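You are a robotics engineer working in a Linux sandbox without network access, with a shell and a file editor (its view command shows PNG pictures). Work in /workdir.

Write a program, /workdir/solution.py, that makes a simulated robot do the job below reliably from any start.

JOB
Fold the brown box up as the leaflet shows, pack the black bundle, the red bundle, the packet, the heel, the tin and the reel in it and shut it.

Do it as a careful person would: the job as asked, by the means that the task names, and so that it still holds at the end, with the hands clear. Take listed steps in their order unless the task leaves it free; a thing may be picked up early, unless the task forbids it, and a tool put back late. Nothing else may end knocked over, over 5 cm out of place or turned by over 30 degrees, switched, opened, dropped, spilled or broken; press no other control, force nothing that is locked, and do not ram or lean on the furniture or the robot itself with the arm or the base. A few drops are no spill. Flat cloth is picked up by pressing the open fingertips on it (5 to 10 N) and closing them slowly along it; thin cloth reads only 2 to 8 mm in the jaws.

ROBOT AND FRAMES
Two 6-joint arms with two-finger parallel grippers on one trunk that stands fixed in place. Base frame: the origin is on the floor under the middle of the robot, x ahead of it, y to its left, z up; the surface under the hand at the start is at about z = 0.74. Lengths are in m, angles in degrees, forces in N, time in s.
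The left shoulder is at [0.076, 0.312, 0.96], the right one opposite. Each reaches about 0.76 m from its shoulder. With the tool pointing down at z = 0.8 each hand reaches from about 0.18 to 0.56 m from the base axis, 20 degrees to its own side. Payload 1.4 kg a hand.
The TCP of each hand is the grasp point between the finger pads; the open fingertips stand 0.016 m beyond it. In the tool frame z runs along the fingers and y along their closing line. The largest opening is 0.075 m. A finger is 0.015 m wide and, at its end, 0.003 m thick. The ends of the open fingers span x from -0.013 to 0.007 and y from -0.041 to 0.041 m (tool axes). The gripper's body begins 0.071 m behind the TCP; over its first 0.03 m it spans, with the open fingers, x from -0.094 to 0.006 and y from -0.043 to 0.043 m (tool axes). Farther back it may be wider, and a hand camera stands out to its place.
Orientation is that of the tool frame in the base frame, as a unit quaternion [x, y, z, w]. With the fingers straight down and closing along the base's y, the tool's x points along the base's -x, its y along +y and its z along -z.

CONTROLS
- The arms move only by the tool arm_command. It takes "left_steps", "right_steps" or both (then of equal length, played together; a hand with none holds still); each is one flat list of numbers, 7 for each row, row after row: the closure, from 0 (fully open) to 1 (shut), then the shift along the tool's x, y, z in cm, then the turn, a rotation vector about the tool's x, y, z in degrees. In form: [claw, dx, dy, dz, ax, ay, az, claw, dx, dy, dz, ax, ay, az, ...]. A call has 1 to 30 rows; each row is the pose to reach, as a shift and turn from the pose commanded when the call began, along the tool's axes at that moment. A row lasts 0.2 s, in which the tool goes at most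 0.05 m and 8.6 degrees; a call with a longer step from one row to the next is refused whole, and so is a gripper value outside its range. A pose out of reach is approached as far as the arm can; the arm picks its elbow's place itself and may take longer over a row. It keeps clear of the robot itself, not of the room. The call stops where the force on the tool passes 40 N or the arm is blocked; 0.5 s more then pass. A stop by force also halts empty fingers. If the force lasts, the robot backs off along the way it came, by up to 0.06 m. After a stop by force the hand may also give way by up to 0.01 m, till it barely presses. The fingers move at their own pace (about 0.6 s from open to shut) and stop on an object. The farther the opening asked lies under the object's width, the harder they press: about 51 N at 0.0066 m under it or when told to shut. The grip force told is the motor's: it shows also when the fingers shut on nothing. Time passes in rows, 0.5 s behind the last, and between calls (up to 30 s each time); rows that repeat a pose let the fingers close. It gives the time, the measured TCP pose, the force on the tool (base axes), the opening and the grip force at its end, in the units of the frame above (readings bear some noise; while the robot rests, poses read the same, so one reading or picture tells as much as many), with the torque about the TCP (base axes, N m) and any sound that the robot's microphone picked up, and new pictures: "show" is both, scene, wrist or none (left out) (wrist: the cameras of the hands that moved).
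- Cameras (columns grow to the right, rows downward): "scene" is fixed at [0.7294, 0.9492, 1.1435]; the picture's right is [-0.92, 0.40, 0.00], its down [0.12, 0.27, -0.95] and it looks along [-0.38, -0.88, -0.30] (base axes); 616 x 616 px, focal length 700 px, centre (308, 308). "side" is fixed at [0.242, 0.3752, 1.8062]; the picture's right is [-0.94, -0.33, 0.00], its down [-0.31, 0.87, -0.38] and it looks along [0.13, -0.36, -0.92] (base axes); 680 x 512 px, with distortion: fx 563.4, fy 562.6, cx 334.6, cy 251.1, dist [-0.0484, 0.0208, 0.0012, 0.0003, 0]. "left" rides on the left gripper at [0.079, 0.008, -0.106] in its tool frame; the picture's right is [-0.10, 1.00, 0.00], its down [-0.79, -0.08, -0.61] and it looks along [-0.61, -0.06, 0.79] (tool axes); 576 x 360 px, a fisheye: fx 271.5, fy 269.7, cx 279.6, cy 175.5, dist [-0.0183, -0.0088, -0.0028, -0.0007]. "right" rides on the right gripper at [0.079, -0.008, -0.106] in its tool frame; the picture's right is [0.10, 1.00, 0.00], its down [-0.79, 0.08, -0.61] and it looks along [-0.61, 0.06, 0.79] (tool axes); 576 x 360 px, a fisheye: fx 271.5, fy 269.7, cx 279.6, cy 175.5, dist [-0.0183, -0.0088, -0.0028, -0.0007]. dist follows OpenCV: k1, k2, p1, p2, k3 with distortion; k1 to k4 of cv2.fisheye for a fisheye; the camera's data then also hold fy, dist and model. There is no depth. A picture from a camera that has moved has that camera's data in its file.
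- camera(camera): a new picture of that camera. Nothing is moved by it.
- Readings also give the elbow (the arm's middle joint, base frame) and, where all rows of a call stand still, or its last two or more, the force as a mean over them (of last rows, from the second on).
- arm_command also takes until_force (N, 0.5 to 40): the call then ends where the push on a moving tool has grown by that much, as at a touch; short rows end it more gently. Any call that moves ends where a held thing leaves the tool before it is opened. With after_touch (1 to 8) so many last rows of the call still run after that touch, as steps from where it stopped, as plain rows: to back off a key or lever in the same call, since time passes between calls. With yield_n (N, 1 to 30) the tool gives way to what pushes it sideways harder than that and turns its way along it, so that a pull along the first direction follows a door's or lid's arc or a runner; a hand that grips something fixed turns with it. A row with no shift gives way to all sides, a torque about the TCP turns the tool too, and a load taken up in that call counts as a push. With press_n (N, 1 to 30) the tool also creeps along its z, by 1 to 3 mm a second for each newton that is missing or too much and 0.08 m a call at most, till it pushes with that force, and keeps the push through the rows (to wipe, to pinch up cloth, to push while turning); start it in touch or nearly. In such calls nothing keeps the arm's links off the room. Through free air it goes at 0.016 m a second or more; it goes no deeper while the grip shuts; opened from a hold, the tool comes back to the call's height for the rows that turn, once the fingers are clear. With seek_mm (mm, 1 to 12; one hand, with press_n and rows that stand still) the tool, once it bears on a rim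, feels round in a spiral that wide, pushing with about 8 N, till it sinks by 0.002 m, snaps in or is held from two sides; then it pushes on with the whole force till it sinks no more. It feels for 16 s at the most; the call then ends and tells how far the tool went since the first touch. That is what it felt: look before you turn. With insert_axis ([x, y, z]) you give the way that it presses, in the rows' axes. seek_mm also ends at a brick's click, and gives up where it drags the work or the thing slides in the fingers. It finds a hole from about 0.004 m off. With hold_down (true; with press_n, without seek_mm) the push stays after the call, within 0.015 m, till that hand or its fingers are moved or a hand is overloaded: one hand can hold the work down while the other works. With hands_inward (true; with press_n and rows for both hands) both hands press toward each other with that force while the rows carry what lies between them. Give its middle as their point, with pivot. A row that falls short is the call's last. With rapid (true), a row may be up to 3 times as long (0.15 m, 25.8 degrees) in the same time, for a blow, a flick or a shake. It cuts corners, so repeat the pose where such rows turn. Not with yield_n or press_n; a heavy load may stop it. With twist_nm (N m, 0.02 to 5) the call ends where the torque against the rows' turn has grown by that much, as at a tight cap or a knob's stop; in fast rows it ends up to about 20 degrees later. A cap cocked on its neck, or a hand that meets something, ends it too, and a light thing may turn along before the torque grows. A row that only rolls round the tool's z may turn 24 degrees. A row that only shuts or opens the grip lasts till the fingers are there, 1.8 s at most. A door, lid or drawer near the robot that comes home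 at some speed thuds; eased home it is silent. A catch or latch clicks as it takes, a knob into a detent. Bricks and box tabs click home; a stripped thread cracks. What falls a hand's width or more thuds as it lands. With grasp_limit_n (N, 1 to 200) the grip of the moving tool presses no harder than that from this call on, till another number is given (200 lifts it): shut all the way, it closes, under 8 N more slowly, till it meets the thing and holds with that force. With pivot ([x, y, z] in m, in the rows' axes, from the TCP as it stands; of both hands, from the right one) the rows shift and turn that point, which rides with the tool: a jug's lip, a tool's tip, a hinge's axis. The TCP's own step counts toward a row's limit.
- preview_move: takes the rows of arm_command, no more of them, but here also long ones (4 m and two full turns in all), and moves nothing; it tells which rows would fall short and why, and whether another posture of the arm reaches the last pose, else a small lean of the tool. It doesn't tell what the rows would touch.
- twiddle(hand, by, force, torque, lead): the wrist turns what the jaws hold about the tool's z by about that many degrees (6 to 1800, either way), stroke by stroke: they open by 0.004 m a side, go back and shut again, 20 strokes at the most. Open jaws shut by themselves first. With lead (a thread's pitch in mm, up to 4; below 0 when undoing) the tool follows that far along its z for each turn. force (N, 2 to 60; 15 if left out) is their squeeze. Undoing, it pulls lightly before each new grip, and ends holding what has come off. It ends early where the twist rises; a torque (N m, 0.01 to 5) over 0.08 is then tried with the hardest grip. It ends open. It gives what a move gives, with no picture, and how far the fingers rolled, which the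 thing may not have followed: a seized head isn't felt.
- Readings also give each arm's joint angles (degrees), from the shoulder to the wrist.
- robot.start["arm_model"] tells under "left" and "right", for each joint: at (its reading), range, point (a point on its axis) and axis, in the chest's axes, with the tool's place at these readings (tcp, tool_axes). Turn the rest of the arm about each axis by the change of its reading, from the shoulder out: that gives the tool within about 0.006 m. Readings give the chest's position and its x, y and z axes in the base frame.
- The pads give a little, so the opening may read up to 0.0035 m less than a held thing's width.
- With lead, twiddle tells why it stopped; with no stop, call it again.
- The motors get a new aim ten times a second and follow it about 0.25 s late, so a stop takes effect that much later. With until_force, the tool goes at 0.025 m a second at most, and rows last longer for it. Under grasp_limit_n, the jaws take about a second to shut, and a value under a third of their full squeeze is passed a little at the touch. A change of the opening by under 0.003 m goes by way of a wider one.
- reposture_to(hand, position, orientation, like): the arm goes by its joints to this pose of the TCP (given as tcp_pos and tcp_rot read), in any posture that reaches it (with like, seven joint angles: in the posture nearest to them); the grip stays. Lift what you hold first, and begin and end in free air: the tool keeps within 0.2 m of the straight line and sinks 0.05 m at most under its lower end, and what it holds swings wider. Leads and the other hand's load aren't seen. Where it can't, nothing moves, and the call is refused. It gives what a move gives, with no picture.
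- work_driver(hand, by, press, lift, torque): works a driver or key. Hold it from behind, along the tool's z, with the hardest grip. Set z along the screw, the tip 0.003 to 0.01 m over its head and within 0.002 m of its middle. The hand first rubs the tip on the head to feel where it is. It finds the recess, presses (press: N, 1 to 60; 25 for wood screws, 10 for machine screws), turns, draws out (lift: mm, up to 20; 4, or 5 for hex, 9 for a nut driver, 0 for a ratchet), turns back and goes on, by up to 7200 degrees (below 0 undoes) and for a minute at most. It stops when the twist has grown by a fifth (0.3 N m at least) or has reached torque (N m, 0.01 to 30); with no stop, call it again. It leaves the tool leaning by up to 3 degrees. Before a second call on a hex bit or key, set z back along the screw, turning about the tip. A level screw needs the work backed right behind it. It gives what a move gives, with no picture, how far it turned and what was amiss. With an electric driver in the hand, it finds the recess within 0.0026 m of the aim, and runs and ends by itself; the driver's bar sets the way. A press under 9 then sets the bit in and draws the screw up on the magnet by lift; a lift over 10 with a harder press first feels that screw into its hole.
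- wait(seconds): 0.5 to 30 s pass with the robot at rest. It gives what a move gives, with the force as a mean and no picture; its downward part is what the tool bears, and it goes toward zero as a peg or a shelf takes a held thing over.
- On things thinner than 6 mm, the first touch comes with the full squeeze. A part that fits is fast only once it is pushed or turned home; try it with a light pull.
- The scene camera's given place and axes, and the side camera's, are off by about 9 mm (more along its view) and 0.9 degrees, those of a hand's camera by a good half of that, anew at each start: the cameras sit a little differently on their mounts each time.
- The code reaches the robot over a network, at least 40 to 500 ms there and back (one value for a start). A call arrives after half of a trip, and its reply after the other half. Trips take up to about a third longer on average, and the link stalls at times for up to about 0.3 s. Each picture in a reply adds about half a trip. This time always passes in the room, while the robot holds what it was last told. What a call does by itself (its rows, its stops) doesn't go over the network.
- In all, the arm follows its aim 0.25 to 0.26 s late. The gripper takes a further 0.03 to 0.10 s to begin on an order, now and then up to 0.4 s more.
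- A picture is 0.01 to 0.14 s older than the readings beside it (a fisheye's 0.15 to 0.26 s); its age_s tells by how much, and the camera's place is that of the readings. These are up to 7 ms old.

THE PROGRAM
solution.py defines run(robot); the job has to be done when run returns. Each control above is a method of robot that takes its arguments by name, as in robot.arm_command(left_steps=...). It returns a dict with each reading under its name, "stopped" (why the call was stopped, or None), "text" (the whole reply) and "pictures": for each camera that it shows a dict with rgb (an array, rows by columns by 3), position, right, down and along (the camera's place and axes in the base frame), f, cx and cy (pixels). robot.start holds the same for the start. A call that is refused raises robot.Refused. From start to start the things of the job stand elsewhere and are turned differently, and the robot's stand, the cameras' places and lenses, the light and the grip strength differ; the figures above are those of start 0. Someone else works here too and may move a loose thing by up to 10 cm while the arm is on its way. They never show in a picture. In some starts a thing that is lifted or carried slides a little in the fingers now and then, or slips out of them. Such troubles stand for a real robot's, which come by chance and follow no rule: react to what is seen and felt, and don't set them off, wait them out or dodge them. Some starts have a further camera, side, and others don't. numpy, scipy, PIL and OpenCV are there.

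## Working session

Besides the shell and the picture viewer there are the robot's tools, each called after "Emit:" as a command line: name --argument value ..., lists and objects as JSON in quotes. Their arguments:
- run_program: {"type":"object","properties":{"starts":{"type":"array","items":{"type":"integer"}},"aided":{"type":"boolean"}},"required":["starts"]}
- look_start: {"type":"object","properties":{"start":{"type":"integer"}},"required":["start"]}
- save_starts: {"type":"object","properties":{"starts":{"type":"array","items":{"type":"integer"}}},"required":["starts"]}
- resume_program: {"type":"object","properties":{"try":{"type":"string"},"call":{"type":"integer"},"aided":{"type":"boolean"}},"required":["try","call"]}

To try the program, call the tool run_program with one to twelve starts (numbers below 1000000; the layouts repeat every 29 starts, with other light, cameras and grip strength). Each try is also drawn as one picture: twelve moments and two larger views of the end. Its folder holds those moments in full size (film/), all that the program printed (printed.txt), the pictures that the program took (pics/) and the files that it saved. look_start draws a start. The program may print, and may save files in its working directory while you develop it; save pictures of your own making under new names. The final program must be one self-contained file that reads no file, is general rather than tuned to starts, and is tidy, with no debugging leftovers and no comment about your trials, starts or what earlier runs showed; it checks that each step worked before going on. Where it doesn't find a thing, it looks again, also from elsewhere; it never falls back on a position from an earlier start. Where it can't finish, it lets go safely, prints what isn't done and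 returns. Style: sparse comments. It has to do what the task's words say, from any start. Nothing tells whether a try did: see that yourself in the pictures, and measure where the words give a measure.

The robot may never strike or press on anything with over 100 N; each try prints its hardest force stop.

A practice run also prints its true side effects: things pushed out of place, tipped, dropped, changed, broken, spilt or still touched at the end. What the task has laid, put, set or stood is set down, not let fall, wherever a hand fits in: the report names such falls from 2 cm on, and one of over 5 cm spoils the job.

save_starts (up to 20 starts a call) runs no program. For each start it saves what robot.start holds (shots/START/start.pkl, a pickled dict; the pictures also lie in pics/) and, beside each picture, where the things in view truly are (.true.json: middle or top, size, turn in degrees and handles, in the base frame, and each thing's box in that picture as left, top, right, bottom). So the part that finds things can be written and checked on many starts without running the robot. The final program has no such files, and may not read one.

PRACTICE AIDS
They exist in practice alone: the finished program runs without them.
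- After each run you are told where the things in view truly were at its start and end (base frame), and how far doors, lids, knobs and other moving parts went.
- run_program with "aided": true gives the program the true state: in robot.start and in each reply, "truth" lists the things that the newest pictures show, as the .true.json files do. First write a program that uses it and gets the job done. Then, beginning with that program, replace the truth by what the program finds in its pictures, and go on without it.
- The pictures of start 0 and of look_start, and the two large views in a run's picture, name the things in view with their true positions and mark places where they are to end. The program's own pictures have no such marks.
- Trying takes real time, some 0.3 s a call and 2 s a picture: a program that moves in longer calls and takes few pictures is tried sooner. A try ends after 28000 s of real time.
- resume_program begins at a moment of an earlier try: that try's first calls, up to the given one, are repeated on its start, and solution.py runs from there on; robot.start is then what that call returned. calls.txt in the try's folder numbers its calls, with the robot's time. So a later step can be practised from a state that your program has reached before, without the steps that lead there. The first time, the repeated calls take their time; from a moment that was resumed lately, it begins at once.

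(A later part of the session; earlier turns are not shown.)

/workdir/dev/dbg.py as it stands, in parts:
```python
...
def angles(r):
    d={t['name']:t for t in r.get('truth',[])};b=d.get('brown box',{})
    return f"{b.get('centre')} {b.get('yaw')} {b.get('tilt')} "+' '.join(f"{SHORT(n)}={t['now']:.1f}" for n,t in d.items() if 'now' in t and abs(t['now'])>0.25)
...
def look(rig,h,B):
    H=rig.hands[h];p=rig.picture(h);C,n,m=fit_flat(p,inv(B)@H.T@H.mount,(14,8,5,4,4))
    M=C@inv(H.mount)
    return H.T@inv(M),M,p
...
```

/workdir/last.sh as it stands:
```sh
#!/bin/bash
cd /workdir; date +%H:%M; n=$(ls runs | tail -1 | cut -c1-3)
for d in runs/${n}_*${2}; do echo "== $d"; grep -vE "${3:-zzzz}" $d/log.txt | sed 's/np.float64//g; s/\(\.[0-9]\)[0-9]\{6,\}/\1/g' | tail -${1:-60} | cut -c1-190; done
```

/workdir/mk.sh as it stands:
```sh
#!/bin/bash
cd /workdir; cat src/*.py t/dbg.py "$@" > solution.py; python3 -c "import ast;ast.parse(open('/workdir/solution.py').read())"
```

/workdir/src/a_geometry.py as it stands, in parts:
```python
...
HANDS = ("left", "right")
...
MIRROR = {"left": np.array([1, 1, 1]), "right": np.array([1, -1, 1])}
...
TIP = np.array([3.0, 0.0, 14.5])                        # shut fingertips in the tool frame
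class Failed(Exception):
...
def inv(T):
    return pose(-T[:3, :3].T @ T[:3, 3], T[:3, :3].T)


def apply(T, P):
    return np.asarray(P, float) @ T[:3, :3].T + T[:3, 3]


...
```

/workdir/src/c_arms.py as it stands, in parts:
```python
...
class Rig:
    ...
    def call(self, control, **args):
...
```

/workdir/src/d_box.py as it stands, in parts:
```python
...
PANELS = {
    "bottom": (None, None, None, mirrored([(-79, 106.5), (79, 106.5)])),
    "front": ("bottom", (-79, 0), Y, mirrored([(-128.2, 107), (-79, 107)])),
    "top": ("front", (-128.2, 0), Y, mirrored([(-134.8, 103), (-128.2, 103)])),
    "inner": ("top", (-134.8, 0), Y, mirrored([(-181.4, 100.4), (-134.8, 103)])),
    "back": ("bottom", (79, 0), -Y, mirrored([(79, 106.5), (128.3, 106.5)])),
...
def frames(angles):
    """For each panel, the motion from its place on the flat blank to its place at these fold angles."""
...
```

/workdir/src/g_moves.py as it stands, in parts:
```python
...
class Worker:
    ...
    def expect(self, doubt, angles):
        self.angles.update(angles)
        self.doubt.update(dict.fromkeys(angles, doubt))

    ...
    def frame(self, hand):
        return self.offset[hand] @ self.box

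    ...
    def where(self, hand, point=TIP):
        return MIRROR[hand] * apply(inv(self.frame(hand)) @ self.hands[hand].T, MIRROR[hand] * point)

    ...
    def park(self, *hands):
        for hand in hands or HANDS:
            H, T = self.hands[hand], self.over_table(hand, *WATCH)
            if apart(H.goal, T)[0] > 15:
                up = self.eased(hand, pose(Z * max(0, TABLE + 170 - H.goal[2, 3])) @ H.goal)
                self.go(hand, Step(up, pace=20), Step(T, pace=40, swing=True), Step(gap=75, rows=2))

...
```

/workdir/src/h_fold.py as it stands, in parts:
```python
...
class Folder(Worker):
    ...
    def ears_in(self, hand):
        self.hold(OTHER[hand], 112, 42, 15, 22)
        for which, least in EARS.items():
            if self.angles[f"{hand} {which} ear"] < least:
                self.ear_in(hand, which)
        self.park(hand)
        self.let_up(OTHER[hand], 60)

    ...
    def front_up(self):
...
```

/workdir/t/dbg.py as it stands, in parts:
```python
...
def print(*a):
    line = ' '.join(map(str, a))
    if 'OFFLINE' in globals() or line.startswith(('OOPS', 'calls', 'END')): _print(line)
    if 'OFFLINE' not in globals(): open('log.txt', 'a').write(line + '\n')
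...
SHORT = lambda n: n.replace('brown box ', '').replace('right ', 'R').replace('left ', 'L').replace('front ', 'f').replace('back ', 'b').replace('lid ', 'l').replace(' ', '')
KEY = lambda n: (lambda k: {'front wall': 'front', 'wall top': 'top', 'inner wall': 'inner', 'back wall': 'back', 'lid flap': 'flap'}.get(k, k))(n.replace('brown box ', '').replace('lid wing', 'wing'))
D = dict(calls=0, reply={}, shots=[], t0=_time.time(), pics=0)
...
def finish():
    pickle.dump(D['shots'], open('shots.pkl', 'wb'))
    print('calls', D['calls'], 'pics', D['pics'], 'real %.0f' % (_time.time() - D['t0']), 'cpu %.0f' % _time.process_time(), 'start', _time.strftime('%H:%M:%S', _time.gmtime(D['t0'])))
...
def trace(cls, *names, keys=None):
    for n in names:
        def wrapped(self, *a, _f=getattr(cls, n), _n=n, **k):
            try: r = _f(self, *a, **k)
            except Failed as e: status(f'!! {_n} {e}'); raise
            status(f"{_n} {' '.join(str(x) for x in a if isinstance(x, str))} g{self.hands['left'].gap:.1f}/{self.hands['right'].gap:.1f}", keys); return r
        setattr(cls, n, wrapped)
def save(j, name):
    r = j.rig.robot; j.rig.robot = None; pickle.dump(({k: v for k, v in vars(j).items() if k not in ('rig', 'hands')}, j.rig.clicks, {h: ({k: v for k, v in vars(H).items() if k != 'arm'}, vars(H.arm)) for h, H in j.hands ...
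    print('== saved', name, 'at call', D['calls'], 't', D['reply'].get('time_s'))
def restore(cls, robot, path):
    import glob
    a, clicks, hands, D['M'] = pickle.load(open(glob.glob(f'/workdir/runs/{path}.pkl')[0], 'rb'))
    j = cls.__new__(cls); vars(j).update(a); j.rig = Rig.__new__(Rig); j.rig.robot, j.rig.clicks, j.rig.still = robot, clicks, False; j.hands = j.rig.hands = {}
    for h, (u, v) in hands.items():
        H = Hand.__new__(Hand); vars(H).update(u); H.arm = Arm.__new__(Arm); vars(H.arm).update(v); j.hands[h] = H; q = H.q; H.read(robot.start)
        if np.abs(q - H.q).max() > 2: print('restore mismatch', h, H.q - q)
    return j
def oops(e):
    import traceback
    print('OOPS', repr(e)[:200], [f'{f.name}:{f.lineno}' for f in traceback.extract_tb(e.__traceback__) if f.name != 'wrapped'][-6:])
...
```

```bash
cd /workdir && cat >> t/dbg.py <<'E'
def see(j, *names):
    got = {}
    for c in ('side', 'scene', 'left', 'right'):
        if all(n in got for n in names): break
        try: j.rig.call('camera', camera=c)
        except Exception: continue
        got.update({KEY(t['name']): t.get('now') for t in D['reply'].get('truth', [])})
    return [got.get(n) for n in names]
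def watch_push(every=4):
    po = Worker.push_over
    def po2(s, hand, panel, spot, *a, **k):
        go = Worker.go; par = PANELS[panel][0]
        def go2(s, h, *st, **k):
            for i in range(0, len(st), every):
                go(s, h, *st[i:i + every], **k); e, w = see(s, panel, par); H = s.hands[h]
                F = frames({**s.angles, panel: e or 0, par: w or 0})[panel]; L = apply(inv(s.frame(h) @ F), H.tip) * MIRROR[h]
                print('     ', SHORT(panel), e, 'wall', w, 'tip on blank', L, 'lag', s.frame(h)[:3, :3].T @ (H.tip - apply(H.goal, TIP)), 'F %.1f' % np.linalg.norm(H.push))
        Worker.go = go2
        try: po(s, hand, panel, spot, *a, **k)
        finally: Worker.go = go
    Worker.push_over = po2
E
cat > t/x3.py <<'E'
P={'sd':{'left':30,'right':30},'right front ear':((-120,126),140,15),'right back ear':((122,122),150,15),'left front ear':((-120,126),125,0),'left back ear':((122,122),150,15)}
watch_push()
trace(Folder,'side_up','ears_in',keys=('side','ear'))
trace(Folder,'take_wall','raise_front','latch_front',keys=('front','top','inner','side'))
def hook(j,tag):
    H=j.hands['left'];print(f"{tag} tip{j.where('left',TIP+Y*H.gap/2)[::2]}",see(j,'front','top','inner','left side','left front ear','right front ear'))
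def run(robot):
    j=restore(Packer,robot,'080_start11/b')
    try:
        j.expect(40,{'left side':80,'right side':80});j.look();print(see(j,'left side','right side'))
        if min(j.angles[h+' side'] for h in HANDS)<70: raise Failed('diverged')
        for h in HANDS[::-1]: j.ears_in(h);j.park();j.look()
        save(j,'c')
        j.front_up();j.park();j.look();save(j,'e')
    except Exception as e: oops(e)
    finish()
E
./mk.sh t/x3.py
```

```text
(no output)
```

Emit:
resume_program --try "080_start11" --call 273 --aided true

```text
start 11: the program ran to its end; ended at 617 s after 3 calls; force stops 2, the hardest at 43 N; side effects: none; picture: runs/081_start11/film.png
truly, at the start (base frame, m): brown box middle [0.445, -0.01, 0.741], turned -90.0 degrees; black bundle middle [0.456, 0.185, 0.75], turned -95.0 degrees; brown box inside top [0.446, -0.01, 0.743], turned -90.0 degrees; red bundle middle [0.347, -0.236, 0.75], turned -147.0 degrees; packet middle [0.728, 0.161, 0.751], turned -18.0 degrees; heel middle [0.566, -0.228, 0.751], turned -13.0 degrees; tin middle [0.74, -0.229, 0.75], turned 52.0 degrees; reel middle [0.549, 0.257, 0.755], turned -16.0 degrees; yellow duster middle [0.423, -0.627, 0.74]; brown box right front ear middle [0.339, -0.14, 0.741], turned to -0.0 degrees (shut 90.0, open 0.0); brown box left front ear middle [0.34, 0.122, 0.741], turned to -0.0 degrees (shut 90.0, open 0.0)
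truly, at the end (base frame, m): brown box middle [0.35, -0.016, 0.741], turned -86.0 degrees; black bundle middle [0.454, 0.225, 0.75], turned -161.0 degrees; brown box inside top [0.352, -0.016, 0.743], turned -86.0 degrees; red bundle middle [0.342, -0.284, 0.75], turned -90.0 degrees; packet middle [0.523, 0.202, 0.751], turned -18.0 degrees; heel middle [0.519, -0.234, 0.751], turned -13.0 degrees; tin middle [0.508, -0.303, 0.75], turned 41.0 degrees; reel middle [0.524, 0.259, 0.755], turned -17.0 degrees; brown box right side middle [0.36, -0.147, 0.742], turned to 0.5 degrees (shut 90.0, open 0.0); brown box right front ear middle [0.256, -0.155, 0.742], turned to 0.4 degrees (shut 90.0, open 0.0); brown box left side middle [0.341, 0.114, 0.746], turned to 10.7 degrees (shut 90.0, open 0.0); brown box right back ear middle [0.463, -0.139, 0.742], turned to 0.1 degrees (shut 90.0, open 0.0); brown box left back ear middle [0.444, 0.121, 0.746], turned to 0.4 degrees (shut 90.0, open 0.0); brown box left front ear middle [0.236, 0.106, 0.746], turned to 0.2 degrees (shut 90.0, open 0.0); brown box front wall middle [0.247, -0.024, 0.742], turned to 0.2 degrees (shut 90.0, open 0.0); brown box wall top middle [0.219, -0.026, 0.742], turned to -0.0 degrees (shut 90.0, open 0.0)
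truly, parts that move: brown box right front ear turns from 90 (shut) to 0 (open) degrees: -0 at the start, -0 to 0.4 on the way, 0.4 at the end; brown box left front ear turns from 90 (shut) to 0 (open) degrees: -0 at the start, -0 to 0.2 on the way, 0.2 at the end; brown box right side turns from 90 (shut) to 0 (open) degrees: 0.1 at the start, 0.1 to 0.6 on the way, 0.5 at the end; brown box left side turns from 90 (shut) to 0 (open) degrees: 0 at the start, 0 to 32 on the way, 10.7 at the end; brown box right back ear turns from 90 (shut) to 0 (open) degrees: -0 at the start, -0 to 0.1 on the way, 0.1 at the end; brown box left back ear turns from 90 (shut) to 0 (open) degrees: -0 at the start, -1.1 to 6.4 on the way, 0.4 at the end; brown box front wall turns from 90 (shut) to 0 (open) degrees: 0.1 at the start, 0.1 to 0.3 on the way, 0.2 at the end; brown box right lid wing turns from 90 (shut) to 0 (open) degrees: 0 at the start, 0 to 0.2 on the way, 0.2 at the end
OOPS Failed('diverged') ['run:1835']
calls 3 pics 2 real 134 cpu 2 start 02:54:19
```

```bash
cd /workdir && ./last.sh 90 '' 'look (pinch|prep|slide|calib|side|ear)|STOP.*left the|^calls|OOPS' | sed 's/([0-9]*,-*[0-9]*) y-*[0-9]* t0//; s/tip on blank//; s/  */ /g'
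```

```text
02:56
== runs/081_start11
restore mismatch left [-38.9 27.1 -7.1 15. -11.9 -32.6]
restore mismatch right [-13.4 -2.5 2.5 -0.1 -15.7 -12. ]
#2 look run lr n148 s0.82 box err [2, 0, 0] 0 Lside=11(+100) Rside=0(+1)
[10.7, 0.5]
```

```bash
cd /workdir && wc -l src/*.py t/*.py && cat mk.sh last.sh
```

```text
   126 src/a_geometry.py
   119 src/b_camera.py
   260 src/c_arms.py
    58 src/d_box.py
   225 src/e_track.py
   138 src/f_things.py
   193 src/g_moves.py
   311 src/h_fold.py
   287 src/i_pack.py
    29 t/d1.py
    31 t/d2.py
   107 t/dbg.py
    35 t/dry.py
    98 t/off.py
    14 t/x1.py
    16 t/x2.py
    16 t/x3.py
  2063 total
#!/bin/bash
cd /workdir; cat src/*.py t/dbg.py "$@" > solution.py; python3 -c "import ast;ast.parse(open('/workdir/solution.py').read())"
#!/bin/bash
cd /workdir; date +%H:%M; n=$(ls runs | tail -1 | cut -c1-3)
for d in runs/${n}_*${2}; do echo "== $d"; grep -vE "${3:-zzzz}" $d/log.txt | sed 's/np.float64//g; s/\(\.[0-9]\)[0-9]\{6,\}/\1/g' | tail -${1:-60} | cut -c1-190; done
```

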